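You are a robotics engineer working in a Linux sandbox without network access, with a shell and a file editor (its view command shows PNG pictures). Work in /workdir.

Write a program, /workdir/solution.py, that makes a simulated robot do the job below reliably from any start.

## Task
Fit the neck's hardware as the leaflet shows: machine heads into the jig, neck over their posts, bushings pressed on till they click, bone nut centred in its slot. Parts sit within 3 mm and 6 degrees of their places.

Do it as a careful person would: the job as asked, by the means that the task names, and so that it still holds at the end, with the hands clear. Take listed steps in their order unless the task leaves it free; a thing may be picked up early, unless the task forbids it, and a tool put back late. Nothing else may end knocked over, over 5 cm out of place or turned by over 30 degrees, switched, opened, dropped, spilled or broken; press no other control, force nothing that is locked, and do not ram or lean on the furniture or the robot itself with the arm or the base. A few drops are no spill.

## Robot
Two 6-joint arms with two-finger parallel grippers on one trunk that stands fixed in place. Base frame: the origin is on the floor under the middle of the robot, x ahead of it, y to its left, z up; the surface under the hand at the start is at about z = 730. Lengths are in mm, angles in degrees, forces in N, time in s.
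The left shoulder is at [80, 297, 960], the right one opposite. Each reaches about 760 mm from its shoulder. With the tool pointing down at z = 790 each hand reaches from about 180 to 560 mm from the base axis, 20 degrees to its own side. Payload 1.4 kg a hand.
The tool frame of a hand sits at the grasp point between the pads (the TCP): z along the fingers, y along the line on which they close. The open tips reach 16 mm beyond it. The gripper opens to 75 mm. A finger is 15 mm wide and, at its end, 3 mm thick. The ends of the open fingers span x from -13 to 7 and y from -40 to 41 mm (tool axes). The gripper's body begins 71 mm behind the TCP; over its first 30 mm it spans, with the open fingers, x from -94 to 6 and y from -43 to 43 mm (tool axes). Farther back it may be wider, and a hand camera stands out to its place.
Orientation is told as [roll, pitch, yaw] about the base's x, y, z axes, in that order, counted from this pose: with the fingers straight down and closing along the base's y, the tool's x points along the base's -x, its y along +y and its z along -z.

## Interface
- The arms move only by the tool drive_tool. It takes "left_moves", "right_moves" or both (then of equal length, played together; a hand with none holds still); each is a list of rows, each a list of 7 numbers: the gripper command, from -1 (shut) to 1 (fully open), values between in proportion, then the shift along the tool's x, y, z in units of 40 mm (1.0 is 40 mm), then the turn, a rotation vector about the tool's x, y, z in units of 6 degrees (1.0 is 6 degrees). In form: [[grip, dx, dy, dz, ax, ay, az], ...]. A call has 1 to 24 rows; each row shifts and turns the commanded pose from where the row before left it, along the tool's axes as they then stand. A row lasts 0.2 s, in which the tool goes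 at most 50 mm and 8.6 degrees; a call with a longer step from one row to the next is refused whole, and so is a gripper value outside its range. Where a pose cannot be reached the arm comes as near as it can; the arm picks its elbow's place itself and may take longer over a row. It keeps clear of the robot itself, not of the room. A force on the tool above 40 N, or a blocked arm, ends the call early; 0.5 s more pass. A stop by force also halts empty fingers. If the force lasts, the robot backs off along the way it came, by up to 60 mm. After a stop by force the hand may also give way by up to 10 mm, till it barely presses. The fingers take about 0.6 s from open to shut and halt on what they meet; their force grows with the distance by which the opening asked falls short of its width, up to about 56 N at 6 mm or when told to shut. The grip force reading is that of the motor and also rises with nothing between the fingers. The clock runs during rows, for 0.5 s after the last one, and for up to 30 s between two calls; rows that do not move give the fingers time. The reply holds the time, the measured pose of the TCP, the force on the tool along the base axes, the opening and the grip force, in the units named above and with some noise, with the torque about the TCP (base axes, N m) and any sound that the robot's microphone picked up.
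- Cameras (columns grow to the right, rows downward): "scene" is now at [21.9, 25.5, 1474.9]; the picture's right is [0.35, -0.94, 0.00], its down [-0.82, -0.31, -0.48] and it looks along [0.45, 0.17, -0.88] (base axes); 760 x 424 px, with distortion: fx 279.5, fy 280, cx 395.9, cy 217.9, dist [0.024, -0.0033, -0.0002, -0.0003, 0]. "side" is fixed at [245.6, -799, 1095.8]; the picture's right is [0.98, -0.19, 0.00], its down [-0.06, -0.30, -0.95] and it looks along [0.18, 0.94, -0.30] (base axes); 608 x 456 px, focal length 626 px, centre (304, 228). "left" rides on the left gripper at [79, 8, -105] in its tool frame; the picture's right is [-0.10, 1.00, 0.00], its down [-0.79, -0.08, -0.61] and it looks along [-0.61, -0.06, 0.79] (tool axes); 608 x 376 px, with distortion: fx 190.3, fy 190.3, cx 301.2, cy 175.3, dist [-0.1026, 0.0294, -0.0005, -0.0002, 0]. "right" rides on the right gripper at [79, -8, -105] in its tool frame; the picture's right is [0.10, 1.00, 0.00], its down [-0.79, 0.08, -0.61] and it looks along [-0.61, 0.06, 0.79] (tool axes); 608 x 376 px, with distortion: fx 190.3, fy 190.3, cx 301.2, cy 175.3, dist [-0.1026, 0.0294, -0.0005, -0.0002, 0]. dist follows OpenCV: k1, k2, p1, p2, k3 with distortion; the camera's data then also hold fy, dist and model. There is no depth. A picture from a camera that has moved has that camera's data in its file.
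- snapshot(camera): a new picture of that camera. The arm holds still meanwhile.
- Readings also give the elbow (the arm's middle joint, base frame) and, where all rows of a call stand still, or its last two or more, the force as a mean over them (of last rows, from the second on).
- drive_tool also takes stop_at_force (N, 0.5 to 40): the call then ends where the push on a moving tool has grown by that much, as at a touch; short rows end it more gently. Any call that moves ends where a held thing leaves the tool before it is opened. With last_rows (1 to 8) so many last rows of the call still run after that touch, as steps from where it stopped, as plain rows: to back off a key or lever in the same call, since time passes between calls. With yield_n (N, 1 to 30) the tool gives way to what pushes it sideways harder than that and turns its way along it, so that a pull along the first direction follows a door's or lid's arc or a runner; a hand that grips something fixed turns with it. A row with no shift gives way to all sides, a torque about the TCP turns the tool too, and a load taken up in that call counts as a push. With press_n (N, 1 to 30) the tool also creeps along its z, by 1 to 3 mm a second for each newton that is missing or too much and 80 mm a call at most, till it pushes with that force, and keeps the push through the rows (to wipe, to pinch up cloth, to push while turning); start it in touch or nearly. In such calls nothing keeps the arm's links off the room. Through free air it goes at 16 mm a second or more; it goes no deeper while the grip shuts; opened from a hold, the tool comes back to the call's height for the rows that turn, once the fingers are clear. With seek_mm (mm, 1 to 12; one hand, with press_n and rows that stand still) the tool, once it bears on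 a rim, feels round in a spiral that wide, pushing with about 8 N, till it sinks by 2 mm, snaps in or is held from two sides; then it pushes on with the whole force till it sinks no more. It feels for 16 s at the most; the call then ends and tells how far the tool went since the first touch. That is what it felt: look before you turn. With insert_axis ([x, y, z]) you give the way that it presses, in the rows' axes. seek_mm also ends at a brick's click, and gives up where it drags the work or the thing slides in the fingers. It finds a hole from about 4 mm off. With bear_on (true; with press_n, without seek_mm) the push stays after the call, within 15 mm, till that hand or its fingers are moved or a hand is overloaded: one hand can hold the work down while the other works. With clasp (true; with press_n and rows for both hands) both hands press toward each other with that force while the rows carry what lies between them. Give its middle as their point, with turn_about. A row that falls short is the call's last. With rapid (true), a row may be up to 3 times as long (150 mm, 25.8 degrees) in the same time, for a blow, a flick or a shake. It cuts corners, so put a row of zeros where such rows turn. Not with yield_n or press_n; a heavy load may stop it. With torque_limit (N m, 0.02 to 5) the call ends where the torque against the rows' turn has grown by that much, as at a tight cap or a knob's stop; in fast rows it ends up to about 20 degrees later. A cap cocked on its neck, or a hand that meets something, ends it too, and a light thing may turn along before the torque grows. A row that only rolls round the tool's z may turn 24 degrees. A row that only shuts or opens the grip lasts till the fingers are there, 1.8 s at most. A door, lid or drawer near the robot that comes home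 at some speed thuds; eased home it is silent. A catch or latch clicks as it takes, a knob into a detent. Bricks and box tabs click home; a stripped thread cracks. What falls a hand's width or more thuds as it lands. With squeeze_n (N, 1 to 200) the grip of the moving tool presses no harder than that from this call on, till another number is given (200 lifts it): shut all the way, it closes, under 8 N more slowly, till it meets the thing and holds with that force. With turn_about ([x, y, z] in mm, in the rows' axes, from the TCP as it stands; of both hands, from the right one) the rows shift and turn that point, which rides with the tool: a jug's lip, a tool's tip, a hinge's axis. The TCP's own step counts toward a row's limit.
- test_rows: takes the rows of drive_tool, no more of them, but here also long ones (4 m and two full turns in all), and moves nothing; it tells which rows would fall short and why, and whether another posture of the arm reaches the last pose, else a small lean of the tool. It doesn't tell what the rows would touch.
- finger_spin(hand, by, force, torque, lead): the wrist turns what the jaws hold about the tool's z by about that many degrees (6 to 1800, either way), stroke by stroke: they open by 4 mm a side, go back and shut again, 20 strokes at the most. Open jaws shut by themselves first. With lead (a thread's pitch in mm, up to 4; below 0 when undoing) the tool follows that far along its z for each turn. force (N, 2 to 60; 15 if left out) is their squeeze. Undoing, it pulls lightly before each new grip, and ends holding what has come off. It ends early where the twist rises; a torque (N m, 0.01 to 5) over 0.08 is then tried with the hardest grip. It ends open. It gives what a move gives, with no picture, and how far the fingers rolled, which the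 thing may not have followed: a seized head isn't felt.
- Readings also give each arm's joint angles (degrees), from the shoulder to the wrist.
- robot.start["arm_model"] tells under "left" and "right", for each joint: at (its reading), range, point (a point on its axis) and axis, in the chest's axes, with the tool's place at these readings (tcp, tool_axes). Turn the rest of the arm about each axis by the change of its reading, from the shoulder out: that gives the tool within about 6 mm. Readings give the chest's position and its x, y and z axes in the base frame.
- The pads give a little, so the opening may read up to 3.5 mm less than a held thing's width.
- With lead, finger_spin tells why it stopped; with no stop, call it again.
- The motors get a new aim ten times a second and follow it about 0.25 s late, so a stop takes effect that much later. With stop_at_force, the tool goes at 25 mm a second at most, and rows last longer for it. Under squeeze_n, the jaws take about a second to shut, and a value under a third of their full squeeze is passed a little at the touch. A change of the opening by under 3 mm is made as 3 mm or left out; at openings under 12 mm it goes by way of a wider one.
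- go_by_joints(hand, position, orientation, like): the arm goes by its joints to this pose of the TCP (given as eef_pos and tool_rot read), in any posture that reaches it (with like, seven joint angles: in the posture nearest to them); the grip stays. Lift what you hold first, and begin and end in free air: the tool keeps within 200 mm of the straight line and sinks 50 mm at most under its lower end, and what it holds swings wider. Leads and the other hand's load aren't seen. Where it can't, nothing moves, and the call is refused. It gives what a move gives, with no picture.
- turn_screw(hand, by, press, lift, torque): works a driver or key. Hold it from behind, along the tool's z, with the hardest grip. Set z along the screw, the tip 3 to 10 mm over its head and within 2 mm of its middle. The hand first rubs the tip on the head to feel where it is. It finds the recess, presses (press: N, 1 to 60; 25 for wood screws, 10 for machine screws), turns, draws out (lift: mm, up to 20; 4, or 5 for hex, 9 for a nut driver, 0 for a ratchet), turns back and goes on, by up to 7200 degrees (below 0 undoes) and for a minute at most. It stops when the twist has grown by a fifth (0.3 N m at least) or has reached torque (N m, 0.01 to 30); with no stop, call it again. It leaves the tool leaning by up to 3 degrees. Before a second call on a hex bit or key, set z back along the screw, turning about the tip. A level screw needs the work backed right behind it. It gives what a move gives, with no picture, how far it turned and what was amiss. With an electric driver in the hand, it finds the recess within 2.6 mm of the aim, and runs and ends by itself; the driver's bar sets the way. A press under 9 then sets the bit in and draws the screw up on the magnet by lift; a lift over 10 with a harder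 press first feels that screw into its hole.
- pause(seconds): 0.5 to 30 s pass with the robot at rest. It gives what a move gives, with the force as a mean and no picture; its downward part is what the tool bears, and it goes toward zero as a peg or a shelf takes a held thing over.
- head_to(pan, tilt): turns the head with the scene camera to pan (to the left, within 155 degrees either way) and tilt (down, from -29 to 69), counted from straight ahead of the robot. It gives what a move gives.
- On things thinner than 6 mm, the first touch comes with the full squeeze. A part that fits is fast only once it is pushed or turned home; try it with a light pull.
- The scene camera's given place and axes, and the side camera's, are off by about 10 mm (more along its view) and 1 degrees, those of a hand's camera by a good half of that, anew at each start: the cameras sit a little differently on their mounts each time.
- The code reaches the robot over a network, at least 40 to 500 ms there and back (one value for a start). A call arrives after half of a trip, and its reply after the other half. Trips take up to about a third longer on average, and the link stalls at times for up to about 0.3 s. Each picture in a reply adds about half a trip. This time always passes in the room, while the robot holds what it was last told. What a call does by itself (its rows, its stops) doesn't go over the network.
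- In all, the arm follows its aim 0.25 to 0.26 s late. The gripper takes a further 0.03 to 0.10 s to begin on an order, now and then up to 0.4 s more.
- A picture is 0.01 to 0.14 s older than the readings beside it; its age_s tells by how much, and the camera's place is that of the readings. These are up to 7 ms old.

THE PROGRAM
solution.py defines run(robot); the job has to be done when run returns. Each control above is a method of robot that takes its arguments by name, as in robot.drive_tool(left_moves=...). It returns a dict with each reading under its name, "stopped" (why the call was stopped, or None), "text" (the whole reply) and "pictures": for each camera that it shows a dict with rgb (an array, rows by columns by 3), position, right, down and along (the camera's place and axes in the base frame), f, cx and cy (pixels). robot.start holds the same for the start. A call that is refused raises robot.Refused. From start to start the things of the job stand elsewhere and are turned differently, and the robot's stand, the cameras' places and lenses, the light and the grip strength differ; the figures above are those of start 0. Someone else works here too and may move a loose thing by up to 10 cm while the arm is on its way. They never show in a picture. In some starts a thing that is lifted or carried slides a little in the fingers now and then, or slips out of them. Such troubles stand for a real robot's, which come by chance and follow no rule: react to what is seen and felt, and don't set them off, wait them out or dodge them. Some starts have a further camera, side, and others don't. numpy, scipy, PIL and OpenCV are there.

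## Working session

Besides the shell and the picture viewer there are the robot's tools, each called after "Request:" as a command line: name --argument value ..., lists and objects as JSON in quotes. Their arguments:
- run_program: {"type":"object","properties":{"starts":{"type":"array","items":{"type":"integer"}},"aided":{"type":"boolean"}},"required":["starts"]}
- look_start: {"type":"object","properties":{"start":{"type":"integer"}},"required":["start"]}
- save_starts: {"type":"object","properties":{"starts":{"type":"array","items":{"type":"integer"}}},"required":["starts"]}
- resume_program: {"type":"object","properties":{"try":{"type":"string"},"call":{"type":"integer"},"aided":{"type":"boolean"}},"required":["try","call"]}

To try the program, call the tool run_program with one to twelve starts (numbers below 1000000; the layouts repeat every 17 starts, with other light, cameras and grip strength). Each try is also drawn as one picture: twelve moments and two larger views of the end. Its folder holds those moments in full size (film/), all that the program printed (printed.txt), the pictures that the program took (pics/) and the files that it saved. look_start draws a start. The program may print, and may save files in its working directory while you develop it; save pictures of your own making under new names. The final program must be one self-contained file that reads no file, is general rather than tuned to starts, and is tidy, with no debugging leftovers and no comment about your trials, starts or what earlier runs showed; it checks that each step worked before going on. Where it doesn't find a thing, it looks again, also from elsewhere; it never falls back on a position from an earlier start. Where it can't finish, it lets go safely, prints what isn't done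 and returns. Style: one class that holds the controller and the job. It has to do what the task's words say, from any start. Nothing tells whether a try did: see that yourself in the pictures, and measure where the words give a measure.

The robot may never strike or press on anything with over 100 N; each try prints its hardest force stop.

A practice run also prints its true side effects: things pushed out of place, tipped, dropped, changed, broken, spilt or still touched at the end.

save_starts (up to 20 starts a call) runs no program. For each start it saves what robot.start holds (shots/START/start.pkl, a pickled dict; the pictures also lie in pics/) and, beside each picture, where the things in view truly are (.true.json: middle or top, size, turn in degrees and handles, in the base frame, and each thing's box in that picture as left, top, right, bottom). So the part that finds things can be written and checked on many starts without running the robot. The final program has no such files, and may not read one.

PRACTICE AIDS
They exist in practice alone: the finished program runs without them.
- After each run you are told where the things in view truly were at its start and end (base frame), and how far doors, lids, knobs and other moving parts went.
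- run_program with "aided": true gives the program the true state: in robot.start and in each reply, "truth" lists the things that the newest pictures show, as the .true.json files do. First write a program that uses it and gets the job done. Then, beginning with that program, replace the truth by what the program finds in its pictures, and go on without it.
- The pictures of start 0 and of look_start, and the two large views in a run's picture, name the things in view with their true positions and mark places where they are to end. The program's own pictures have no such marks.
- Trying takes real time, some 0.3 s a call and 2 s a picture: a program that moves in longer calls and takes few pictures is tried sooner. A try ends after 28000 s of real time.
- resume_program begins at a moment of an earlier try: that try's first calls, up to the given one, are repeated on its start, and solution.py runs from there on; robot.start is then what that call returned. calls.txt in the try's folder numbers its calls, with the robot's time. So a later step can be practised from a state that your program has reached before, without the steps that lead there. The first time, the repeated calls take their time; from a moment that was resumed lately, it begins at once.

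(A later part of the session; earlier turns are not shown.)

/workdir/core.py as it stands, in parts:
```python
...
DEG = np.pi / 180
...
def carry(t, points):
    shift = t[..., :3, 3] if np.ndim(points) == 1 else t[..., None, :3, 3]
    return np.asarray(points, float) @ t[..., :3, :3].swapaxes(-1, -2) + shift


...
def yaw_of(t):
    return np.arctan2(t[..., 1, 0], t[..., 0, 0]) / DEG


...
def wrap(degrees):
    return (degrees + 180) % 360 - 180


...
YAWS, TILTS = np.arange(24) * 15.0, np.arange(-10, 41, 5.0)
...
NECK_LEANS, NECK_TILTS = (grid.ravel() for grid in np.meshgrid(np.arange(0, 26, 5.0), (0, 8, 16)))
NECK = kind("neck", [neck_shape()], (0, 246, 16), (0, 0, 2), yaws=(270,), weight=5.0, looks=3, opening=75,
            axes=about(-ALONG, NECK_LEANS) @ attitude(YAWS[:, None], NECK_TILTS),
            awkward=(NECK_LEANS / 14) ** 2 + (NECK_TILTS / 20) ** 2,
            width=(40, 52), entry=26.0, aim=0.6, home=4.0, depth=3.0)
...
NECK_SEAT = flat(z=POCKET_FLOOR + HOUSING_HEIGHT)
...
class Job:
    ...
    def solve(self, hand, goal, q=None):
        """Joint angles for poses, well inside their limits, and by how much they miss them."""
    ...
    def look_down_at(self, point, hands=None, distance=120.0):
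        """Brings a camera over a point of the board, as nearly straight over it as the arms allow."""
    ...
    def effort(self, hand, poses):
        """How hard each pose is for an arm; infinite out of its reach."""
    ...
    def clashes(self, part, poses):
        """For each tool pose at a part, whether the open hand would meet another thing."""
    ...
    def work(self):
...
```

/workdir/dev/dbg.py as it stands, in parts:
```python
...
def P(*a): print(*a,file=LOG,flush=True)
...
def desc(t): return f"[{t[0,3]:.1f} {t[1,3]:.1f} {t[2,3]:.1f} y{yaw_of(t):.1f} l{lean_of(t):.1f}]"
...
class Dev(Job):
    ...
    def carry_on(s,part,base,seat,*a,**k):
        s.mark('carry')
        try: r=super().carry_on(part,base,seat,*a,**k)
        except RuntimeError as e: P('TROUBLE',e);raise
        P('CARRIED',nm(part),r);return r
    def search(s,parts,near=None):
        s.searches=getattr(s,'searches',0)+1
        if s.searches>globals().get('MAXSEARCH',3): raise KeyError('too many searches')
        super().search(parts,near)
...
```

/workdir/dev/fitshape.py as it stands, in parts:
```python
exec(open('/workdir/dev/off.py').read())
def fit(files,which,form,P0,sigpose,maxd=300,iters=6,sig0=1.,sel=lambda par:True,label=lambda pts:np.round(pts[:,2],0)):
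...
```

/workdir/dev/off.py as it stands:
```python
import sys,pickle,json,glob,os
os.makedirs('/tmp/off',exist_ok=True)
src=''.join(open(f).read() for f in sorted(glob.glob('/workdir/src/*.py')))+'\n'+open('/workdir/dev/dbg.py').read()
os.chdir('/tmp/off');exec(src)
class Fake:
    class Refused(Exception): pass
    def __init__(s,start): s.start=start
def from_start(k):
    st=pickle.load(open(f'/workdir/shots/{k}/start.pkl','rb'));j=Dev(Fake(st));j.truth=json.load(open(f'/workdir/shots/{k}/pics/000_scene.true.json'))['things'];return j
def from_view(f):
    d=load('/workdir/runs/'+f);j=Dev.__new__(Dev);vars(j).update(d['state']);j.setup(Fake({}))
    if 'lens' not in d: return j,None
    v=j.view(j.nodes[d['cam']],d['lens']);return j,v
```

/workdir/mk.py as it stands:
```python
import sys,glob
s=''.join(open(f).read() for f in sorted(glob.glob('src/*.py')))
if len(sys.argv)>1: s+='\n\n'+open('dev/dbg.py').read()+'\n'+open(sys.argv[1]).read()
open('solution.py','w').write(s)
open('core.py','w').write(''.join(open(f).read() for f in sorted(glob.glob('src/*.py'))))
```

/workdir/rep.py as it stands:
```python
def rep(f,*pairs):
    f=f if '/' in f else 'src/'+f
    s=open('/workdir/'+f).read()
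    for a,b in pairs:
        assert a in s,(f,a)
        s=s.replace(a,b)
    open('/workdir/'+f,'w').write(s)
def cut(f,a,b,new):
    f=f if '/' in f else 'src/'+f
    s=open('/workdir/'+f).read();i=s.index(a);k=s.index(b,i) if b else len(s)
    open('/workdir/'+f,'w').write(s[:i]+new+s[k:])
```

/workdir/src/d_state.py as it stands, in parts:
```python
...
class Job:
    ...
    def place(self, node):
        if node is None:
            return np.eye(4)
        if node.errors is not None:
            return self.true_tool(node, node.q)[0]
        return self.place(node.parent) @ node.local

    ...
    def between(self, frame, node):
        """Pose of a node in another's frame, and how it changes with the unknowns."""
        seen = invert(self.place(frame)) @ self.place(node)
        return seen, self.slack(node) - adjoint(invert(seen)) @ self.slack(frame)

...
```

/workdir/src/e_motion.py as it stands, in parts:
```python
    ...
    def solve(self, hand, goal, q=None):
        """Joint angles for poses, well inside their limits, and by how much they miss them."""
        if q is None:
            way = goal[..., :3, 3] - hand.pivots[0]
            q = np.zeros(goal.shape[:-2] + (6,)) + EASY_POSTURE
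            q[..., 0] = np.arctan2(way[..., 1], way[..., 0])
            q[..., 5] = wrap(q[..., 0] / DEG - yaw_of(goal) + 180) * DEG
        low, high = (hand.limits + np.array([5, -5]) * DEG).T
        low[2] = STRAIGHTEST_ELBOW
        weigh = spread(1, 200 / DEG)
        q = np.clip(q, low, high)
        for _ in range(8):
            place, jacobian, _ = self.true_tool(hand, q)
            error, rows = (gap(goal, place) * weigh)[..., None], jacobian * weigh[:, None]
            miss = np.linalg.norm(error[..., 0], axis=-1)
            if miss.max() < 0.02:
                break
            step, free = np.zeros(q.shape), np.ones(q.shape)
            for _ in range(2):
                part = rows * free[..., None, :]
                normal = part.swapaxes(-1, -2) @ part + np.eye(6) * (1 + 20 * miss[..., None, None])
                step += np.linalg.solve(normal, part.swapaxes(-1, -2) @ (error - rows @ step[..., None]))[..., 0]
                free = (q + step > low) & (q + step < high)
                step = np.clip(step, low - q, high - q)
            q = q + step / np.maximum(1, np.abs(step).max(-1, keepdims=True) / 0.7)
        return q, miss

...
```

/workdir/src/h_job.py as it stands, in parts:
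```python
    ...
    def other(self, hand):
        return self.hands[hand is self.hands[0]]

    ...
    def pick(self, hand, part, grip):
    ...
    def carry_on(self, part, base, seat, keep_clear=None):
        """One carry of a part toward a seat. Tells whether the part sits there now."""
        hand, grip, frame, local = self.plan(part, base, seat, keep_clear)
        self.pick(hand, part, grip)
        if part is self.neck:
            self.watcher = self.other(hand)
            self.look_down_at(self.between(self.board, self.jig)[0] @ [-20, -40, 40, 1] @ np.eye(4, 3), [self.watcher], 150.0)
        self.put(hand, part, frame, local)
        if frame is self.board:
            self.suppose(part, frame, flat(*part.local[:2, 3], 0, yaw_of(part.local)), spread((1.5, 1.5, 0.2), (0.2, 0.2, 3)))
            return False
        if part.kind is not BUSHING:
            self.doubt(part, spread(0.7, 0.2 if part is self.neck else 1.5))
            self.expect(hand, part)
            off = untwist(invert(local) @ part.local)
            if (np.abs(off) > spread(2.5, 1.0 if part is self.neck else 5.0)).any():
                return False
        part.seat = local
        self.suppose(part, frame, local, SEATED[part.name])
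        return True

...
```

```bash
cd /workdir && ls runs | tail -8; ls runs/021_start5 runs/021_start9; grep -nE "MARK|PLAN|TROUBLE|CARRIED|release" runs/021_start5/log.txt | tail -32; grep -nE "MARK|PLAN|TROUBLE|CARRIED|release" runs/021_start9/log.txt | tail -22; sed -n '170,180p' runs/021_start9/calls.txt | cut -c1-200
```

```text
018_start0
018_start16
018_start8
019_start5
020_start5
020_start9
021_start5
021_start9
runs/021_start5:
calls.txt
film
film.png
im
log.txt
pics
printed.txt
solution.py

runs/021_start9:
calls.txt
film
film.png
im
log.txt
pics
printed.txt
solution.py
311:   release bass9 on jig6 [21.0 0.6 15.1 y-0.1 l0.6] w 4.6
318:CARRIED bass9 True
319:MARK carry call=145 t=308.6
320:PLAN bass10 [427.4 -259.1 738.8 y-171.9 l0.3] right from [427.8 -256.2 774.3 y-97 t20] to jig6 [555.0 -174.1 789.3 y76 t20] cpu 1.5
352:   release bass10 on jig6 [21.0 -36.6 13.9 y-0.2 l0.4] w 4.4
359:CARRIED bass10 True
360:MARK carry call=173 t=372.0
361:PLAN neck7 [319.8 -136.2 753.0 y0.6 l0.0] left from [317.0 110.1 770.9 y-91 t8] to jig6 [531.7 112.1 782.9 y-91 t8] cpu 0.3
392:TROUBLE a neck has turned too far in the fingers
393:   release neck7 on boar5 [94.7 -229.8 86.6 y5.8 l6.3] w 46.8
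396:MARK carry call=202 t=441.1
397:PLAN neck7 [532.0 -120.7 825.5 y6.3 l6.3] left from [504.5 124.2 816.7 y-84 t6] to jig6 [535.0 112.1 782.9 y-91 t-0] cpu 0.2
411:TROUBLE a neck is not in the fingers as it should be
412:MARK carry call=211 t=460.4
413:PLAN neck7 [529.7 -121.1 824.4 y6.2 l6.1] left from [502.6 123.9 816.2 y-84 t6] to jig6 [535.0 112.1 782.8 y-91 t-0] cpu 0.2
428:TROUBLE a neck is not in the fingers as it should be
429:MARK carry call=218 t=472.7
430:PLAN neck7 [533.6 -121.4 906.8 y6.4 l7.9] left from [506.4 123.3 892.7 y-84 t7] to jig6 [535.0 112.2 782.8 y-91 t-0] cpu 0.2
445:TROUBLE a neck is not in the fingers as it should be
446:MARK carry call=225 t=485.1
447:PLAN neck7 [534.1 -121.0 989.5 y6.5 l10.0] left from [507.2 123.3 969.4 y-84 t9] to jig6 [534.8 112.2 782.7 y-91 t-0] cpu 0.2
462:TROUBLE a neck is not in the fingers as it should be
463:MARK carry call=235 t=502.3
464:PLAN neck7 [539.4 -120.2 1084.4 y9.9 l21.5] left from [507.3 122.1 1051.1 y-84 t12] to jig6 [534.8 112.2 782.7 y-91 t-0] cpu 0.2
479:TROUBLE a neck is not in the fingers as it should be
480:MARK carry call=243 t=516.5
481:PLAN neck7 [541.8 -115.4 1160.0 y14.5 l31.9] left from [502.8 124.4 1117.4 y-83 t14] to jig6 [534.7 112.2 782.7 y-91 t-0] cpu 0.2
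496:TROUBLE a neck is not in the fingers as it should be
497:MARK carry call=252 t=532.8
498:PLAN neck7 [530.3 -104.6 1264.7 y22.0 l45.5] left from [490.2 131.1 1203.9 y-83 t17] to jig6 [534.7 112.3 782.8 y-91 t-0] cpu 0.2
513:TROUBLE a neck is not in the fingers as it should be
528:MARK end call=262 t=551.6
377:CARRIED bass14 True
378:MARK carry call=150 t=278.8
379:PLAN bass11 [377.4 -110.8 740.8 y-132.3 l0.0] right from [377.0 -109.5 776.7 y-72 t10] to jig6 [501.3 -166.9 791.5 y60 t10] cpu 0.4
411:   release bass11 on jig6 [20.8 -36.4 14.7 y0.1 l0.2] w 4.5
418:CARRIED bass11 True
419:MARK carry call=176 t=325.8
420:TROUBLE no way to carry a neck
421:MARK carry call=176 t=325.8
422:TROUBLE no way to carry a neck
423:MARK carry call=176 t=325.8
424:TROUBLE no way to carry a neck
425:MARK carry call=176 t=325.8
426:TROUBLE no way to carry a neck
427:MARK carry call=176 t=325.8
428:TROUBLE no way to carry a neck
429:MARK carry call=176 t=325.8
430:TROUBLE no way to carry a neck
431:MARK carry call=176 t=325.8
432:TROUBLE no way to carry a neck
433:MARK carry call=176 t=325.8
434:TROUBLE no way to carry a neck
449:MARK end call=176 t=325.8
170 317.0 s drive_tool
171 317.2 s snapshot
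172 318.7 s drive_tool
173 321.8 s drive_tool
174 323.2 s drive_tool
175 325.8 s drive_tool
176 325.9 s snapshot
```

View /workdir/start0/pics/000_scene.png

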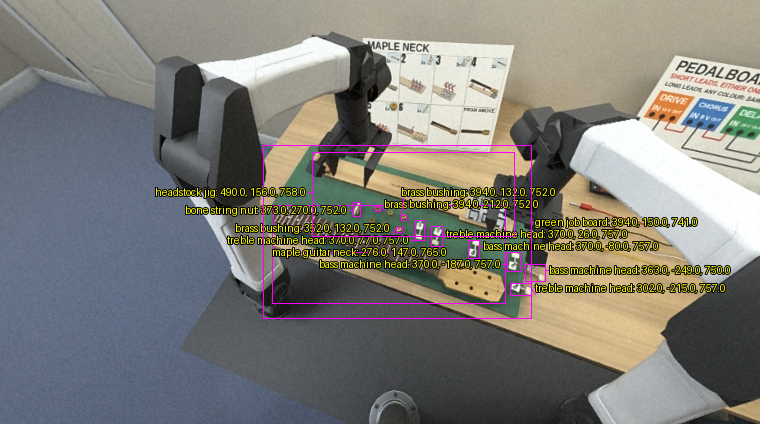

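```bash
cd /workdir && cat > t.py <<'E'
exec(open('/workdir/dev/off.py').read())
j,_=from_view('021_start9/im/c176.pkl')
part=j.neck;sort=NECK
print(desc(j.place(part)),desc(j.place(j.jig)))
k=list(YAWS).index(270)
for h in j.hands:
  print(h.name)
  for i in range(len(NECK_LEANS)):
    g=sort.grips[k,i]
    a=j.place(part)@g;b=j.place(j.jig)@NECK_SEAT@g
    qa,ma=j.solve(h,a);qb,mb=j.solve(h,b)
    print(NECK_LEANS[i],NECK_TILTS[i],(qa/DEG).round(),round(float(ma),1),j.effort(h,a[None]).round(1),(qb/DEG).round(),round(float(mb),1),j.effort(h,b[None]).round(1),j.clashes(part,a[None]))
print(j.hands[0].limits/DEG)
E
python t.py; sed -n 361,395p runs/021_start5/log.txt | cut -c1-200
```

```text
[266.6 -129.0 755.0 y0.1 l0.0] [480.9 -128.7 740.7 y0.1 l0.0]
left
0.0 0 [-125.  -83.  170.   83.   76.  113.] 377.1 [inf] [-15.  78.  85.  83.   7. 113.] 415.5 [inf] [False]
5.0 0 [-115.  -83.  170.   83.   73.  113.] 381.7 [inf] [-16.  77.  87.  83.   7. 113.] 404.8 [inf] [False]
10.0 0 [-128.  -83.  170.   83.   72.  113.] 380.1 [inf] [-16.  77.  88.  83.   7. 113.] 394.6 [inf] [False]
15.0 0 [-123.  112.  170.  -77.   76.  113.] 241.1 [inf] [-17.  76.  89.  83.   7. 113.] 384.8 [inf] [False]
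20.0 0 [-84. 113. 170. -83.  40. 113.] 301.7 [inf] [-17.  75.  91.  83.   7. 113.] 375.4 [inf] [False]
25.0 0 [-81. 113. 170. -83.  35. 113.] 294.9 [inf] [-17.  75.  92.  83.   7. 113.] 366.4 [inf] [False]
0.0 8 [-125.  -83.  170.   83.   85.  113.] 383.4 [inf] [-17.  73. 108.  83.   7. 113.] 399.3 [inf] [False]
5.0 8 [-135.  -83.  170.   83.   85.  113.] 382.4 [inf] [-15.  77.  89.  83.   7. 113.] 377.9 [inf] [False]
10.0 8 [-142.  104.  170.  -34.   96.  113.] 260.9 [inf] [-15.  79.  84.  83.   7. 113.] 382.9 [inf] [False]
15.0 8 [-123.  113.  170.  -83.   75.  113.] 297.1 [inf] [-15.  78.  85.  83.   7. 113.] 371.8 [inf] [False]
20.0 8 [-78. 113. 170. -83.  38. 113.] 304.0 [inf] [-15.  77.  86.  83.   7. 113.] 361.2 [inf] [False]
25.0 8 [-76. 113. 170. -83.  33. 113.] 299.1 [inf] [-16.  77.  87.  83.   7. 113.] 351.2 [inf] [ True]
0.0 16 [-143.  -83.  170.   83.  100.  113.] 381.9 [inf] [-18.  74. 111.  83.   7. 113.] 370.3 [inf] [False]
5.0 16 [-143.  -30.  170.   83.  102.  113.] 279.2 [inf] [-14.  78.  86.  83.   7. 113.] 361.2 [inf] [False]
10.0 16 [-135.  113.  170.  -83.   93.  113.] 254.7 [inf] [-14.  78.  87.  83.   7. 113.] 351.4 [inf] [False]
15.0 16 [-122.  113.  170.  -83.   77.  113.] 310.4 [inf] [-14.  79.  82.  83.   7. 113.] 353.6 [inf] [False]
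20.0 16 [-84. 113. 170. -83.  59. 113.] 306.3 [inf] [-14.  79.  82.  83.   7. 113.] 348.9 [inf] [False]
25.0 16 [-100.  113.  170.  -83.   44.  113.] 305.9 [inf] [-14.  78.  83.  83.   7. 113.] 337.8 [inf] [ True]
right
0.0 0 [ 48.  49.  86.  49.  81. 113.] 97.5 [inf] [ 36.  78.  25.  73.  86. 113.] 58.0 [inf] [False]
5.0 0 [ 49.  46.  92.  42.  84. 113.] 101.5 [inf] [ 37.  78.  25.  71.  89. 113.] 54.7 [inf] [False]
10.0 0 [ 50.  43.  98.  34.  88. 113.] 104.8 [inf] [ 38.  78.  25.  69.  92. 113.] 53.2 [inf] [False]
15.0 0 [ 51.  40. 103.  26.  92. 113.] 107.2 [inf] [ 38.  72.  38.  59.  95. 113.] 53.7 [inf] [False]
20.0 0 [ 53.  38. 108.  18.  97. 113.] 108.7 [inf] [ 39.  65.  52.  47.  98. 113.] 54.0 [inf] [False]
25.0 0 [ 55.  37. 113.  10. 101. 113.] 109.3 [inf] [ 40.  61.  63.  36. 102. 113.] 53.3 [inf] [False]
0.0 8 [ 49.  53.  77.  58.  86. 113.] 104.1 [inf] [ 37.  76.  25.  83.  92. 113.] 79.7 [inf] [False]
5.0 8 [ 50.  49.  84.  50.  89. 113.] 109.0 [inf] [ 38.  78.  25.  73.  96. 113.] 65.2 [inf] [False]
10.0 8 [ 51.  45.  90.  43.  93. 113.] 113.1 [inf] [ 39.  78.  25.  71.  98. 113.] 62.8 [inf] [False]
15.0 8 [ 53.  43.  97.  35.  97. 113.] 116.5 [inf] [ 40.  78.  25.  69. 101. 113.] 62.3 [inf] [False]
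20.0 8 [ 54.  40. 102.  27. 102. 113.] 118.8 [inf] [ 41.  72.  39.  58. 105. 113.] 63.0 [inf] [False]
25.0 8 [ 56.  38. 108.  18. 107. 113.] 120.2 [inf] [ 42.  65.  53.  45. 108. 113.] 63.0 [inf] [ True]
0.0 16 [ 51.  57.  68.  67.  91. 113.] 111.5 [inf] [ 39.  76.  25.  83.  98. 113.] 87.8 [inf] [False]
5.0 16 [ 52.  53.  75.  59.  94. 113.] 117.3 [inf] [ 40.  75.  25.  83. 101. 113.] 87.9 [inf] [False]
10.0 16 [ 53.  49.  82.  51.  98. 113.] 122.3 [inf] [ 41.  78.  25.  72. 105. 113.] 74.1 [inf] [False]
15.0 16 [ 54.  46.  89.  43. 102. 113.] 126.5 [inf] [ 41.  78.  25.  70. 108. 113.] 72.8 [inf] [False]
20.0 16 [ 56.  43.  95.  35. 106. 113.] 129.7 [inf] [ 42.  78.  25.  68. 111. 113.] 72.9 [inf] [False]
25.0 16 [ 57.  41. 101.  27. 111. 113.] 131.9 [inf] [ 43.  72.  38.  57. 114. 113.] 73.7 [inf] [ True]
[[-148.  173.]
 [ -88.  118.]
 [   2.  175.]
 [ -88.   88.]
 [   2.  178.]
 [-118.  118.]]
PLAN neck7 [319.8 -136.2 753.0 y0.6 l0.0] left from [317.0 110.1 770.9 y-91 t8] to jig6 [531.7 112.1 782.9 y-91 t8] cpu 0.3
    moved 17 short [ 0.22  0.4   0.19 -0.54 -0.06  0.27] [ 1.6  0.9 -3. ] F [0.0, 0.8, -0.3]
    moved 16 short [ 0.14  0.12 -0.25  0.34 -0.13  0.3 ] [-1.  -0.9  0.1] F [-0.1, 0.0, -0.6]
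VIEW 43 left t=390.8 call=180 cpu=37 [318.0 111.0 825.8 y-91 t8]
    match boar5 jig6 neck7 [1.   1.   0.68] [422. 512. 299.] surp 1.4 [ 0.7  -1.29  0.2  -0.54 -0.15  0.16]
    moved 6 short [ 0.05 -0.29  0.33 -0.15 -0.11  0.06] [-1.1  0.1  0.4] F [1.2, -0.7, -0.1]
VIEW 44 left t=394.1 call=182 cpu=37 [325.8 102.8 788.7 y-91 t10]
    match boar5 jig6 neck7 [0.99 1.   0.73] [409. 559. 265.] surp 0.8 [-0.02 -0.13 -0.18 -0.09  0.1   0.05]
    trim 1.2 -> [-0.36 -0.65] yaw 0.11 3 kicks [1.2 1.5 1.2 1.6 1.2 1.2]
    moved 10 short [-0.22  0.27 -0.01 -0.01  0.   -0.1 ] [ 0.2  1.6 -1.4] F [0.4, 0.2, -0.2]
   in hand neck7 [ 1.14 -0.39  1.34]
    fingers 0 -> 46.6
    moved 5 short [ 0.04 -0.04 -0.15  0.58 -0.04  0.1 ] [-1.2  0.5  0.5] F [0.2, -0.5, -6.2]
VIEW 45 left t=408.1 call=189 cpu=38 [318.6 108.6 792.0 y-91 t8]
    match boar5 jig6 neck7 [1.   1.   0.86] [403. 646. 229.] surp 1.5 [ 0.01 -0.46  0.98 -0.08 -0.19 -0.08]
      neck [-213.4 -0.6 33.6 y0.0 l0.4] err [ 0.6 -0.4  0.4] true mapl [326.0, 97.0, 784.0] y-90.0 l0
    moved 17 short [-0.37  0.54  1.74  8.09 -5.43 15.96] [-31.6 -40.5  -8.7] F [3.4, 7.8, -2.1]
    moved 13 short [ 0.07 -0.33 -0.04  0.   -0.03 -0.01] [0.2 0.7 2.6] F [0.3, 0.1, -0.3]
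VIEW 46 right t=423.9 call=195 cpu=38 [489.2 -181.7 924.1 y15 t10]
    match boar5 jig6 neck7 [1.   0.96 0.01] [ 432. 1184.  188.] surp 1.5 [-0.06  0.67  0.01 -0.07 -0.19  0.13]
    match boar5 jig6 neck7 [1.   0.96 0.01] [ 432. 1184.  168.] surp 1.6 [-0.06  0.67  0.01 -0.07 -0.2   0.13]
      neck [78.1 612.7 179.6 y94.2 l1.9] err [-15.4   3.7  -1.9] true mapl [382.0, 456.0, 933.0] y0.0 l16
    moved 20 short [ 0.14 -0.11 -2.56 -3.08  0.43 -5.14] [ 27.3 -10.8  14.4] F [-4.8, 0.9, -4.9]
VIEW 47 left t=434.0 call=199 cpu=39 [505.2 121.9 821.1 y-85 t6]
    match boar5 jig6 neck7 [0.98 0.04 0.04] [457. 173. 332.] surp 1.6 [ 1.26 -0.96  0.61 -0.07 -0.42 -0.37]
    match boar5 jig6 neck7 [0.98 0.98 0.34] [439. 172. 314.] surp 3.0 [ 1.44 -0.04  0.47 -0.02 -0.34 -0.41]
      neck [-4.7 17.3 64.3 y7.3 l9.2] err [-3.   2.8  3.1] true mapl [514.0, 109.0, 812.0] y-84.0 l6
VIEW 48 right t=434.0 call=200 cpu=40 [489.1 -182.3 923.8 y15 t10]
    match boar5 jig6 neck7 [0.91 0.74 0.18] [233. 568. 583.] surp 2.9 [ 0.    0.05  0.13 -0.01  0.08 -0.02]
    match boar5 jig6 neck7 [1.   0.73 0.74] [199. 604. 648.] surp 4.9 [-0.02  0.03  0.01 -0.01  0.03 -0.01]
      neck [-1.3 13.1 86.7 y6.9 l6.3] err [ 0.5  0.1 -0.1] true mapl [514.0, 109.0, 812.0] y-84.0 l7
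TROUBLE a neck has turned too far in the fingers
   release neck7 on boar5 [94.7 -229.8 86.6 y5.8 l6.3] w 46.8
    fingers 75 -> 75.0
    moved 6 short [ 0.04  0.07 -1.9   1.36  0.08 -0.1 ] [ 2.9 -1.4  7.9] F [1.5, 0.4, 0.4]
```

```bash
cd /workdir && cat > t.py <<'E'
exec(open('/workdir/dev/off.py').read())
j,_=from_view('021_start9/im/c176.pkl')
h=j.hands[0]
print(h.errors, h.q/DEG, h.zero/DEG, h.pivots, h.axes, h.home, j.place(h))
k=list(YAWS).index(270)
g=NECK.grips[k,0];a=j.place(j.neck)@g
print(a,yaw_of(a))
j5,_=from_view('021_start5/im/c173.pkl')
h=j5.hands[0]
print(h.errors, h.q/DEG, h.zero/DEG, h.pivots, h.axes, h.home, j5.place(h))
E
python t.py
```

```text
[  0.02   0.    -0.02  -0.    -0.    -0.    -6.87   0.09 -17.42  -0.01  -0.01   0.01   0.    -0.05   0.01  -0.02   0.03   0.12   0.     0.     0.    -0.01  -0.    -0.     0.     0.01  -0.01  -0.01  -0.     0.  ] [-19.12  22.28  89.63  73.04  89.61  -6.9 ] [16.95 15.11 92.06 71.89 89.26 16.62] [[  60.1  299.9  919. ]
 [  79.2  294.   959.9]
 [ 145.   274.  1214.8]
 [ 385.9  200.6 1199.8]
 [ 424.8  188.7 1126.4]
 [ 387.5  199.6 1090.5]] [[ 0.    0.   -1.  ]
 [ 0.29  0.96  0.  ]
 [ 0.29  0.96  0.  ]
 [ 0.29  0.96  0.  ]
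 [ 0.96 -0.29  0.02]
 [-0.01  0.02  1.  ]] [[ -1.     0.01   0.01 345.  ]
 [  0.01   1.    -0.02 197.6 ]
 [ -0.01  -0.02  -1.   959.  ]
 [  0.     0.     0.     1.  ]] [[ -0.94  -0.34  -0.01 329.13]
 [ -0.34   0.94   0.   418.35]
 [  0.     0.    -1.   926.49]
 [  0.     0.     0.     1.  ]]
[[ -0.     1.    -0.   266.15]
 [  1.     0.     0.   117.04]
 [  0.    -0.    -1.   773.06]
 [  0.     0.     0.     1.  ]] 90.10472777378178
[-0.   -0.    0.   -0.   -0.   -0.   -2.27  3.55  0.4  -0.   -0.01 -0.    0.   -0.    0.01  0.    0.01 -0.03 -0.    0.   -0.   -0.    0.   -0.    0.   -0.   -0.   -0.    0.   -0.  ] [-21.9   16.52  97.41  65.7   90.2    0.21] [20.23 19.09 87.67 73.1  90.53 19.54] [[  60.   300.   919.2]
 [  78.8  293.1  960.1]
 [ 159.8  263.2 1209.6]
 [ 396.1  176.1 1196.4]
 [ 433.4  162.4 1122.5]
 [ 396.5  176.3 1087.1]] [[ 0.    0.   -1.  ]
 [ 0.35  0.94  0.  ]
 [ 0.35  0.94  0.  ]
 [ 0.35  0.94  0.  ]
 [ 0.94 -0.35  0.  ]
 [-0.01 -0.01  1.  ]] [[ -1.     0.01   0.01 353.2 ]
 [  0.01   1.     0.01 177.9 ]
 [ -0.01   0.01  -1.   955.9 ]
 [  0.     0.     0.     1.  ]] [[ -0.94  -0.34  -0.   328.37]
 [ -0.34   0.94   0.01 418.22]
 [ -0.     0.01  -1.   929.09]
 [  0.     0.     0.     1.  ]]
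```

```bash
cd /workdir && cat > t.py <<'E'
from rep import *
rep('e_motion.py',('''            q[..., 0] = np.arctan2(way[..., 1], way[..., 0])
            q[..., 5] = wrap(q[..., 0] / DEG - yaw_of(goal) + 180) * DEG
''','''            heading = np.arctan2(way[..., 1], way[..., 0])
            q[..., 0] = heading * hand.axes[0, 2]
            q[..., 5] = wrap(heading / DEG - yaw_of(goal) + 180) * DEG * hand.axes[0, 2]
'''))
rep('h_job.py',('''        self.pick(hand, part, grip)
        if part is self.neck:
            self.watcher = self.other(hand)
            self.look_down_at(self.between(self.board, self.jig)[0] @ [-20, -40, 40, 1] @ np.eye(4, 3), [self.watcher], 150.0)
''','''        if part is self.neck:
            self.look_down_at(carry(self.between(self.board, self.jig)[0], (-20, -40, 40)), [self.other(hand)], 130.0)
            self.watcher = self.other(hand)
        self.pick(hand, part, grip)
'''))
E
python t.py; cat > t.py <<'E'
exec(open('/workdir/dev/off.py').read())
j,_=from_view('021_start9/im/c176.pkl')
part=j.neck;sort=NECK
print(j.hands[1].axes)
k=list(YAWS).index(270)
for h in j.hands[:1]:
  print(h.name)
  for i in range(len(NECK_LEANS)):
    g=sort.grips[k,i]
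    a=j.place(part)@g;b=j.place(j.jig)@NECK_SEAT@g
    qa,ma=j.solve(h,a);qb,mb=j.solve(h,b)
    print(NECK_LEANS[i],NECK_TILTS[i],(qa/DEG).round(),round(float(ma),1),j.effort(h,a[None]).round(1),(qb/DEG).round(),round(float(mb),1),j.effort(h,b[None]).round(1),j.clashes(part,a[None]))
E
python t.py
```

```text
[[ 0.    0.    1.  ]
 [-0.5   0.87  0.  ]
 [-0.5   0.87  0.  ]
 [-0.5   0.87  0.  ]
 [-0.87 -0.5  -0.  ]
 [-0.01  0.01 -1.  ]]
left
0.0 0 [ 46.  31. 116.  38.  88. -51.] 0.0 [0.5] [ 29.  67.  49.  69.  89. -69.] 0.0 [2.8] [False]
5.0 0 [ 48.  29. 120.  33.  92. -49.] 0.0 [0.4] [ 29.  61.  61.  59.  91. -68.] 0.0 [1.3] [False]
10.0 0 [ 50.  27. 124.  28.  96. -47.] 0.0 [0.4] [ 30.  56.  70.  50.  94. -67.] 0.0 [1.1] [False]
15.0 0 [ 52.  25. 128.  23. 100. -46.] 0.0 [0.4] [ 31.  53.  78.  42.  96. -67.] 0.0 [1.] [False]
20.0 0 [ 55.  24. 131.  18. 104. -44.] 0.0 [0.5] [ 32.  50.  85.  33.  99. -67.] 0.0 [1.] [False]
25.0 0 [ 57.  23. 134.  13. 109. -43.] 0.0 [0.6] [ 33.  47.  91.  25. 102. -67.] 0.0 [1.] [False]
0.0 8 [ 43.  26. 123.  30.  83. -53.] 0.0 [0.5] [ 26.  61.  58.  62.  82. -71.] 0.0 [1.6] [False]
5.0 8 [ 45.  24. 127.  25.  86. -52.] 0.0 [0.5] [ 27.  56.  68.  52.  84. -70.] 0.0 [1.2] [False]
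10.0 8 [ 47.  22. 131.  20.  90. -51.] 0.0 [0.5] [ 28.  52.  77.  43.  86. -70.] 0.0 [1.1] [False]
15.0 8 [ 50.  20. 134.  14.  94. -49.] 0.0 [0.5] [ 29.  49.  84.  35.  89. -70.] 0.0 [1.] [False]
20.0 8 [ 52.  19. 138.   9.  99. -48.] 0.0 [0.5] [ 29.  46.  91.  26.  91. -70.] 0.0 [1.] [False]
25.0 8 [ 54.  18. 141.   3. 103. -47.] 0.0 [0.6] [ 30.  43.  97.  18.  94. -70.] 0.0 [0.9] [ True]
0.0 16 [ 40.  22. 128.  24.  76. -56.] 0.0 [0.7] [ 24.  57.  66.  56.  74. -73.] 0.0 [1.4] [False]
5.0 16 [ 42.  20. 132.  18.  80. -55.] 0.0 [0.6] [ 24.  53.  75.  46.  76. -73.] 0.0 [1.3] [False]
10.0 16 [ 44.  17. 137.  12.  84. -54.] 0.0 [0.6] [ 25.  49.  83.  38.  78. -72.] 0.0 [1.2] [False]
15.0 16 [ 46.  16. 140.   6.  88. -53.] 0.0 [0.6] [ 26.  45.  90.  29.  81. -72.] 0.0 [1.1] [False]
20.0 16 [ 49.  15. 144.   0.  92. -52.] 0.0 [0.6] [ 27.  43.  97.  20.  83. -72.] 0.0 [1.] [False]
25.0 16 [ 51.  14. 148.  -6.  97. -52.] 0.0 [0.6] [ 28.  41. 103.  12.  85. -73.] 0.0 [1.] [ True]
```

```bash
cd /workdir && cat > t.py <<'E'
from rep import *
rep('dev/dbg.py',("""        except RuntimeError as e: P('TROUBLE',e);raise
""","""        except RuntimeError as e:
            P('TROUBLE',e);s.troubles=getattr(s,'troubles',0)+1
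            if s.troubles>=globals().get('MAXTROUBLE',99): raise KeyError('too much trouble: %s'%e)
            raise
"""))
E
python t.py; cat > dev/y3.py <<'E'
RESUME='021_start9/im/c176.pkl'
MAXTROUBLE=1
def script(j):
    j.troubles=0
    j.work()
E
python mk.py dev/y3.py
```

```text
(no output)
```

Request:
resume_program --try "021_start9" --call 176 --aided true

```text
start 9: the program ran to its end; ended at 422 s after 59 calls; force stops 0; side effects: neck bush is still touched; picture: runs/022_start9/film.png
truly, at the start (base frame, mm): maple guitar neck middle [276.0, 97.0, 765.0], turned -90.0 degrees; treble machine head middle [370.0, 27.0, 757.0], turned -86.0 degrees; treble machine head middle [370.0, -24.0, 757.0], turned -95.0 degrees; treble machine head middle [370.0, -79.0, 757.0], turned -88.0 degrees; bass machine head middle [375.0, -135.0, 757.0], turned 138.0 degrees; bass machine head middle [280.0, -285.0, 753.0], turned 172.0 degrees; bass machine head middle [357.0, -235.0, 757.0], turned -74.0 degrees; bone string nut middle [373.0, 220.0, 752.0], turned -90.0 degrees; brass bushing middle [352.0, 162.0, 752.0], turned 90.0 degrees; brass bushing middle [352.0, 122.0, 752.0], turned 90.0 degrees; brass bushing middle [352.0, 82.0, 752.0], turned 90.0 degrees; brass bushing middle [394.0, 162.0, 752.0], turned 90.0 degrees; brass bushing middle [394.0, 122.0, 752.0], turned 90.0 degrees; brass bushing middle [394.0, 82.0, 752.0], turned 90.0 degrees; green job board middle [394.0, 100.0, 741.0], turned -90.0 degrees; headstock jig middle [490.0, 106.0, 758.0], turned -90.0 degrees
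truly, at the end (base frame, mm): maple guitar neck middle [489.0, 97.0, 777.0], turned -90.0 degrees; treble machine head middle [453.0, -145.0, 772.0], turned -89.0 degrees; treble machine head middle [453.0, -182.0, 772.0], turned -89.0 degrees; treble machine head middle [453.0, -108.0, 772.0], turned -90.0 degrees; bass machine head middle [527.0, -182.0, 772.0], turned -90.0 degrees; bass machine head middle [527.0, -145.0, 772.0], turned -89.0 degrees; bass machine head middle [527.0, -108.0, 772.0], turned -91.0 degrees; bone string nut middle [373.0, 220.0, 752.0], turned -90.0 degrees; brass bushing middle [352.0, 162.0, 752.0], turned 90.0 degrees; brass bushing middle [352.0, 122.0, 752.0], turned 90.0 degrees; brass bushing middle [352.0, 82.0, 752.0], turned 90.0 degrees; brass bushing middle [394.0, 162.0, 752.0], turned 90.0 degrees; brass bushing middle [394.0, 122.0, 752.0], turned 90.0 degrees; brass bushing middle [395.0, 84.0, 773.0], turned 90.0 degrees; green job board middle [394.0, 100.0, 741.0], turned -90.0 degrees; headstock jig middle [490.0, 106.0, 758.0], turned -90.0 degrees
~~~~~~~~~~~~~~~^^
  File "solution.py", line 1422, in fit_bushings
    self.fit("a bushing", choose, head, BUSHING_SEAT)
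    ~~~~~~~~^^^^^^^^^^^^^^^^^^^^^^^^^^^^^^^^^^^^^^^^^
  File "solution.py", line 1387, in fit
    if self.carry_on(choose(), base, seat):
       ~~~~~~~~~~~~~^^^^^^^^^^^^^^^^^^^^^^
  File "solution.py", line 1556, in carry_on
    if s.troubles>=globals().get('MAXTROUBLE',99): raise KeyError('too much trouble: %s'%e)
                                                   ^^^^^^^^^^^^^^^^^^^^^^^^^^^^^^^^^^^^^^^^
KeyError: 'too much trouble: a bushing does not show in the fingers'
```

```bash
cd /workdir; cut -c1-190 runs/022_start9/log.txt | head -120
```

```text
MARK carry call=176 t=325.8
PLAN neck7 [266.6 -129.0 755.0 y0.1 l0.0] left from [266.0 117.0 773.1 y-90 t-0] to jig6 [480.3 117.3 784.8 y-90 t-0] cpu 0.2
    moved 11 short [-0.06 -0.05  0.67 -0.41  0.35  0.06] [-0.7 -1.6 -2.5] F [1.1, -0.3, 0.3]
VIEW 48 right t=331.5 call=181 cpu=0 [450.6 -170.1 912.9 y15 t5]
    match boar5 jig6 neck7 [0.98 0.87 1.  ] [ 429. 1236.   53.] surp 1.3 [ 0.69 -0.59 -0.27 -0.05 -0.1  -0.06]
    moved 16 short [ 0.19 -0.46  0.12 -0.12  0.25  0.19] [ 0.1 -0.7  1.9] F [1.4, -0.1, -1.1]
VIEW 49 left t=340.3 call=185 cpu=1 [265.8 117.7 826.2 y-90 t-0]
    match boar5 jig6 neck7 [0.96 0.99 0.6 ] [481. 613. 290.] surp 2.8 [ 1.88  3.15 -4.9  -0.14 -0.36  0.17]
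    match boar5 jig6 neck7 [0.96 0.99 0.61] [490. 606. 292.] surp 2.6 [ 1.86  2.08 -4.86 -0.12 -0.36  0.2 ]
      neck [-214.3 0.2 14.2 y-0.0 l0.0] err [-0.   0.1  0.7] true mapl [276.0, 97.0, 765.0] y-90.0 l0
VIEW 50 right t=340.3 call=186 cpu=2 [450.4 -169.9 911.9 y15 t5]
    match boar5 jig6 neck7 [0.99 0.84 0.27] [ 429. 1252.   53.] surp 1.1 [-0.07  0.01  0.08  0.   -0.   -0.01]
    match boar5 jig6 neck7 [0.99 0.84 0.33] [ 429. 1252.   53.] surp 1.1 [-0.08  0.02  0.1  -0.   -0.   -0.01]
      neck [-214.3 0.2 14.2 y-0.0 l0.0] err [-0.   0.1  0.7] true mapl [276.0, 97.0, 765.0] y-90.0 l0
    moved 6 short [-0.24  0.14 -0.54  0.48  0.25  0.04] [2.3 0.4 1.3] F [0.0, 0.7, 1.1]
VIEW 51 left t=344.9 call=188 cpu=3 [271.9 109.2 789.0 y-90 t3]
    match boar5 jig6 neck7 [0.87 1.   0.56] [403. 567. 280.] surp 1.5 [-0.05 -0.77 -1.67  0.24  0.18 -0.04]
    match boar5 jig6 neck7 [0.86 1.   0.58] [404. 569. 280.] surp 1.4 [-0.13 -0.51 -1.68  0.24  0.15 -0.04]
      neck [-214.3 0.3 14.2 y-0.0 l0.0] err [-0.   0.1  0.7] true mapl [276.0, 97.0, 765.0] y-90.0 l0
VIEW 52 right t=344.9 call=189 cpu=4 [450.4 -170.0 911.5 y15 t5]
    match boar5 jig6 neck7 [1.   0.85 0.44] [ 426. 1251.   53.] surp 1.1 [-0.07 -0.02 -0.02  0.   -0.    0.  ]
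    match boar5 jig6 neck7 [0.99 0.85 0.5 ] [ 426. 1251.   53.] surp 1.1 [-0.1  -0.    0.03 -0.    0.   -0.  ]
      neck [-214.3 0.3 14.2 y-0.0 l0.0] err [-0.   0.1  0.7] true mapl [276.0, 97.0, 765.0] y-90.0 l0
    trim 2.4 -> [-0.    0.11] yaw 0.12 2 kicks [1.4 1.1 1.2 1.2 1.2 1.2]
    moved 11 short [-0.11 -0.18  0.1  -0.28 -0.09  0.01] [ 0.8 -0.4  0.4] F [-1.1, 0.0, 0.1]
   in hand neck7 [-0.31  0.8  -0.65]
    fingers 0 -> 46.5
    moved 5 short [ 0.02 -0.52 -0.22  0.39 -0.1   0.09] [ 0.6 -1.3  3.2] F [-0.3, -0.2, -6.1]
VIEW 53 left t=356.3 call=195 cpu=4 [266.0 118.3 788.0 y-90 t0]
    match boar5 jig6 neck7 [0.83 0.99 0.81] [358. 662. 234.] surp 2.2 [ 0.16 -1.14  0.02 -0.09 -0.03 -0.1 ]
      neck [-215.6 1.1 28.8 y-0.1 l0.5] err [ 0.7 -0.1  0.2] true mapl [274.0, 98.0, 782.0] y-90.0 l1
VIEW 54 right t=356.3 call=196 cpu=5 [450.2 -170.2 911.6 y15 t5]
    match boar5 jig6 neck7 [0.99 0.85 0.01] [ 426. 1252.   32.] surp 1.0 [-0.07  0.    0.05  0.    0.   -0.  ]
    match boar5 jig6 neck7 [0.99 0.85 0.01] [ 426. 1252.   32.] surp 1.0 [-0.07  0.    0.05  0.    0.   -0.  ]
      neck [-215.6 1.1 28.8 y-0.1 l0.5] err [ 0.7 -0.1  0.2] true mapl [274.0, 98.0, 782.0] y-90.0 l1
    moved 17 short [-0.26  0.03 -0.03  0.07 -0.03 -0.32] [ 0.9  2.  -0.1] F [-1.1, 0.8, -5.8]
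VIEW 55 left t=362.4 call=198 cpu=5 [480.5 115.6 833.9 y-90 t0]
    match boar5 jig6 neck7 [0.97 0.97 0.89] [421.  24. 238.] surp 2.2 [ 3.26 -0.86  4.34 -0.24 -0.39  0.25]
      neck [-4.3 -2.5 70.8 y-0.2 l0.5] err [0.9 1.4 0.2] true mapl [486.0, 93.0, 823.0] y-90.0 l1
VIEW 56 right t=362.4 call=199 cpu=6 [450.3 -170.1 911.5 y15 t5]
    match boar5 jig6 neck7 [1.   0.76 0.76] [209. 609. 669.] surp 2.4 [ 0.02  0.09  0.16 -0.    0.06 -0.01]
      neck [-5.4 -3.5 71.9 y-0.4 l1.3] err [0.4 0.4 0.9] true mapl [486.0, 93.0, 823.0] y-90.0 l1
    moved 6 short [ 0.15 -0.15  0.29 -0.39  0.44 -0.17] [ 0.6 -0.2  0.3] F [3.9, -2.3, -4.7]
VIEW 57 left t=367.5 call=202 cpu=6 [482.0 118.3 814.9 y-90 t1]
    match boar5 jig6 neck7 [0.96 0.48 0.67] [406. 172. 349.] surp 1.2 [-0.64 -0.01 -0.07  0.02 -0.13 -0.02]
    match boar5 jig6 neck7 [0.96 0.49 0.68] [405. 172. 349.] surp 0.8 [-0.29 -0.06 -0.28  0.    0.02  0.  ]
      neck [3.2 -0.4 60.6 y0.3 l0.8] err [0.8 0.7 0. ] true mapl [491.0, 96.0, 809.0] y-90.0 l1
VIEW 58 right t=367.5 call=203 cpu=7 [450.3 -170.0 911.4 y15 t5]
    match boar5 jig6 neck7 [1.   0.8  0.74] [214. 629. 622.] surp 1.9 [-0.01  0.09  0.03  0.    0.01  0.  ]
      neck [2.4 -0.7 60.8 y0.2 l0.8] err [0.6 0.3 0.2] true mapl [491.0, 96.0, 809.0] y-90.0 l1
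    trim 0.8 -> [0.63 0.82] yaw 0.04 8 kicks [1.5 1.1 1.2 1.  1.7 1.2]
    moved 13 short [ 0.07  1.13 -0.31 -0.4  -0.19 -0.01] [-0.5 -1.  -8. ] F [0.2, 0.5, -4.2]
   release neck7 on jig6 [-0.3 0.7 29.9 y0.0 l0.7] w 46.5
    fingers 75 -> 74.9
    moved 6 short [-0.08  0.51 -0.45 -0.21  0.08  0.01] [ 2.  -0.1 -2.2] F [1.5, -0.4, 0.6]
VIEW 59 left t=386.5 call=215 cpu=8 [479.4 120.9 813.6 y-90 t0]
    match boar5 jig6 neck7 [0.96 0.72 0.7 ] [439. 482. 547.] surp 2.5 [-0.71 -0.62  1.01 -0.04  0.21 -0.1 ]
      neck [-0.3 0.2 27.3 y0.2 l0.5] err [0.1 0.2 0.5] true mapl [489.0, 97.0, 777.0] y-90.0 l0
VIEW 60 right t=386.5 call=216 cpu=8 [450.4 -169.9 911.5 y15 t5]
    match boar5 jig6 neck7 [0.99 0.71 0.74] [355. 445. 568.] surp 2.3 [-0.01  0.12  0.03  0.01  0.    0.01]
      neck [-0.9 -0.0 27.1 y0.1 l0.7] err [-0.3 -0.   0.8] true mapl [489.0, 97.0, 777.0] y-90.0 l0
CARRIED neck7 True
MARK carry call=216 t=386.5
PLAN bush19 [386.9 97.5 747.9 y0.1 l0.0] right from [385.1 95.7 767.7 y45 t20] to bass9 [499.8 -92.3 792.7 y15 t20] cpu 0.4
    moved 18 short [ 0.01  0.14  0.26 -0.24  0.23 -0.44] [-0.6  0.8 -1.9] F [0.6, 0.6, 0.0]
    moved 15 short [-0.14 -0.42  0.41  0.06 -0.09 -0.07] [-0.2 -1.7  1.6] F [1.4, 0.9, -0.9]
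VIEW 61 right t=401.0 call=222 cpu=9 [385.1 97.4 821.7 y45 t20]
    match boar5 jig6 neck7 [1.   1.   0.75] [323. 433. 716.] surp 1.9 [-0.53  1.09 -0.18 -0.04  0.17  0.1 ]
    match bush19 [0.27] [42.] surp 1.1 [ 0.22 -0.4  -0.99  0.03 -0.08  0.  ]
    match bush19 [0.72] [42.] surp 0.6 [-2.02 -1.41 -0.19 -0.01  0.01 -0.05]
      bush19 True [-0.0 -18.3 7.8 y-0.1 l0.0] err [-0.  -0.3 -0.2] true bras [394.0, 82.0, 752.0] y90.0 l0
    moved 5 short [-0.01  0.15 -0.51  0.43  0.03 -0.03] [0.6 0.4 0.9] F [0.3, 0.3, -0.5]
VIEW 62 right t=403.9 call=224 cpu=9 [386.7 99.4 784.9 y45 t22]
    match boar5 jig6 neck7 [0.89 1.   0.85] [288. 501. 517.] surp 0.8 [-0.04 -0.35 -0.08 -0.03  0.14  0.04]
    match bush19 [0.77] [47.] surp 0.3 [-0.09  0.09  0.12 -0.02 -0.02  0.09]
      bush19 True [-0.1 -18.2 7.9 y0.0 l0.0] err [-0.1 -0.2 -0.1] true bras [394.0, 82.0, 752.0] y90.0 l0
    trim 0.5 -> [ 0.34 -0.5 ] yaw -0.17 0 kicks [1.4 1.3 2.4 1.3 1.5 1.4]
    moved 6 short [ 0.06  0.45  0.09 -0.1  -0.08  0.  ] [-1.6 -0.7 -4.2] F [-1.5, -0.6, -0.4]
    moved 3 short [-0.03  0.37  0.01  0.01 -0.03  0.  ] [-0.7 -1.1 -3.2] F [-1.1, -1.2, 0.2]
    moved 3 short [ 0.02  0.17  0.12  0.09 -0.03 -0.07] [-1.2 -1.  -2.2] F [0.2, 0.7, -0.1]
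VIEW 63 right t=412.5 call=229 cpu=10 [388.4 100.4 787.9 y45 t22]
    match boar5 jig6 neck7 [0.92 1.   0.87] [293. 509. 523.] surp 1.1 [ 0.64 -0.39 -0.17 -0.05  0.12 -0.02]
    match bush19 [0.58] [48.] surp 0.2 [ 0.01 -0.12  0.09  0.01  0.    0.19]
    match bush19 [0.58] [48.] surp 0.1 [ 0.11 -0.16  0.08 -0.   -0.02  0.43]
      bush19 True [-0.2 -18.2 8.0 y0.2 l0.0] err [-0.2 -0.2 -0. ] true bras [394.0, 82.0, 752.0] y90.0 l0
    trim 0.8 -> [ 0.14 -1.02] yaw -0.36 1 kicks [1.4 1.3 2.4 1.5 1.5 1.4]
    moved 7 short [-0.05  0.02  0.11 -0.09 -0.08 -0.  ] [-0.1 -0.4 -0.6] F [0.1, 0.1, -0.4]
   in hand bush19 [ 1.15 -0.93  0.29]
    fingers 0 -> 13.6
    moved 5 short [-0.03 -0.06  0.1   0.32 -0.09  0.07] [-1.2 -1.2 -0.2] F [-1.1, 0.0, -0.2]
VIEW 64 right t=422.0 call=235 cpu=10 [384.1 97.0 788.6 y45 t21]
    match boar5 jig6 neck7 [0.95 0.99 0.81] [321. 487. 613.] surp 1.1 [ 0.09  0.4  -0.18 -0.02  0.15  0.04]
    match bush19 [0.39] [35.] surp 0.6 [-0.3   0.24  0.15 -0.08  0.08 -0.36]
    match bush19 [0.44] [35.] surp 0.5 [-0.84  0.12  0.3  -1.37  1.28 -0.24]
      bush19 False [1.1 -16.9 28.3 y0.3 l0.4] err [ 0.1 -0.9  0.3] true bras [395.0, 84.0, 772.0] y90.0 l0
TROUBLE a bushing does not show in the fingers
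Traceback (most recent call last):
  File "solution.py", line 1553, in carry_on
    try: r=super().carry_on(part,base,seat,*a,**k)
           ~~~~~~~~~~~~~~~~^^^^^^^^^^^^^^^^^^^^^^^
  File "solution.py", line 1355, in carry_on
    self.pick(hand, part, grip)
    ~~~~~~~~~^^^^^^^^^^^^^^^^^^
  File "solution.py", line 1315, in pick
    self.watch_held(hand, part, 0.2)
    ~~~~~~~~~~~~~~~^^^^^^^^^^^^^^^^^
  File "solution.py", line 1287, in watch_held
    raise RuntimeError("a %s does not show in the fingers" % part.name)
RuntimeError: a bushing does not show in the fingers

During handling of the above exception, another exception occurred:

Traceback (most recent call last):
  File "solution.py", line 1578, in run
    try: script(j)
         ~~~~~~^^^
  File "solution.py", line 1586, in script
    j.work()
    ~~~~~~^^
  File "solution.py", line 1459, in work
```

```bash
cd /workdir && cat mont.py crop.py; python mont.py v/a.png 2 0.6 - runs/022_start9/im/05{7,8,9}.jpg runs/022_start9/im/060.jpg; python mont.py v/b.png 3 2 480,380,740,640 runs/022_start9/im/06{1,2,4}.jpg
```

```text
import sys
from PIL import Image, ImageDraw
def mont(files,out,cols=2,scale=1.0,crop=None):
    ims=[]
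    for f in files:
        im=Image.open(f).convert('RGB')
        if crop: im=im.crop(crop)
        im=im.resize((int(im.width*scale),int(im.height*scale)),Image.LANCZOS)
        ImageDraw.Draw(im).text((3,3),f.split('/')[-1],fill=(255,0,0))
        ims.append(im)
    w=max(i.width for i in ims);h=max(i.height for i in ims)
    M=Image.new('RGB',(w*cols,h*((len(ims)+cols-1)//cols)))
    for k,i in enumerate(ims): M.paste(i,(k%cols*w,k//cols*h))
    M.save(out)
if __name__=='__main__':
    a=sys.argv
    crop=None if a[4]=='-' else tuple(map(int,a[4].split(',')))
    mont(a[5:],a[1],int(a[2]),float(a[3]),crop)
import sys,pickle,cv2,numpy as np
# crop.py out cols scale x0,y0,x1,y1 pkl...
class U(pickle.Unpickler):
    def persistent_load(s,k): return k
a=sys.argv;x0,y0,x1,y1=map(int,a[4].split(','));k=float(a[3]);cols=int(a[2]);ims=[]
for f in a[5:]:
    im=U(open(f,'rb')).load()['lens']['rgb'][y0:y1,x0:x1,::-1]
    im=cv2.resize(im,None,fx=k,fy=k,interpolation=cv2.INTER_CUBIC);cv2.putText(im,f.split('/')[1][:12]+' '+f[-7:-4],(3,12),0,.45,(0,0,255));ims.append(im)
while len(ims)%cols: ims.append(ims[0]*0)
cv2.imwrite(a[1],np.vstack([np.hstack(ims[i:i+cols]) for i in range(0,len(ims),cols)]))
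```

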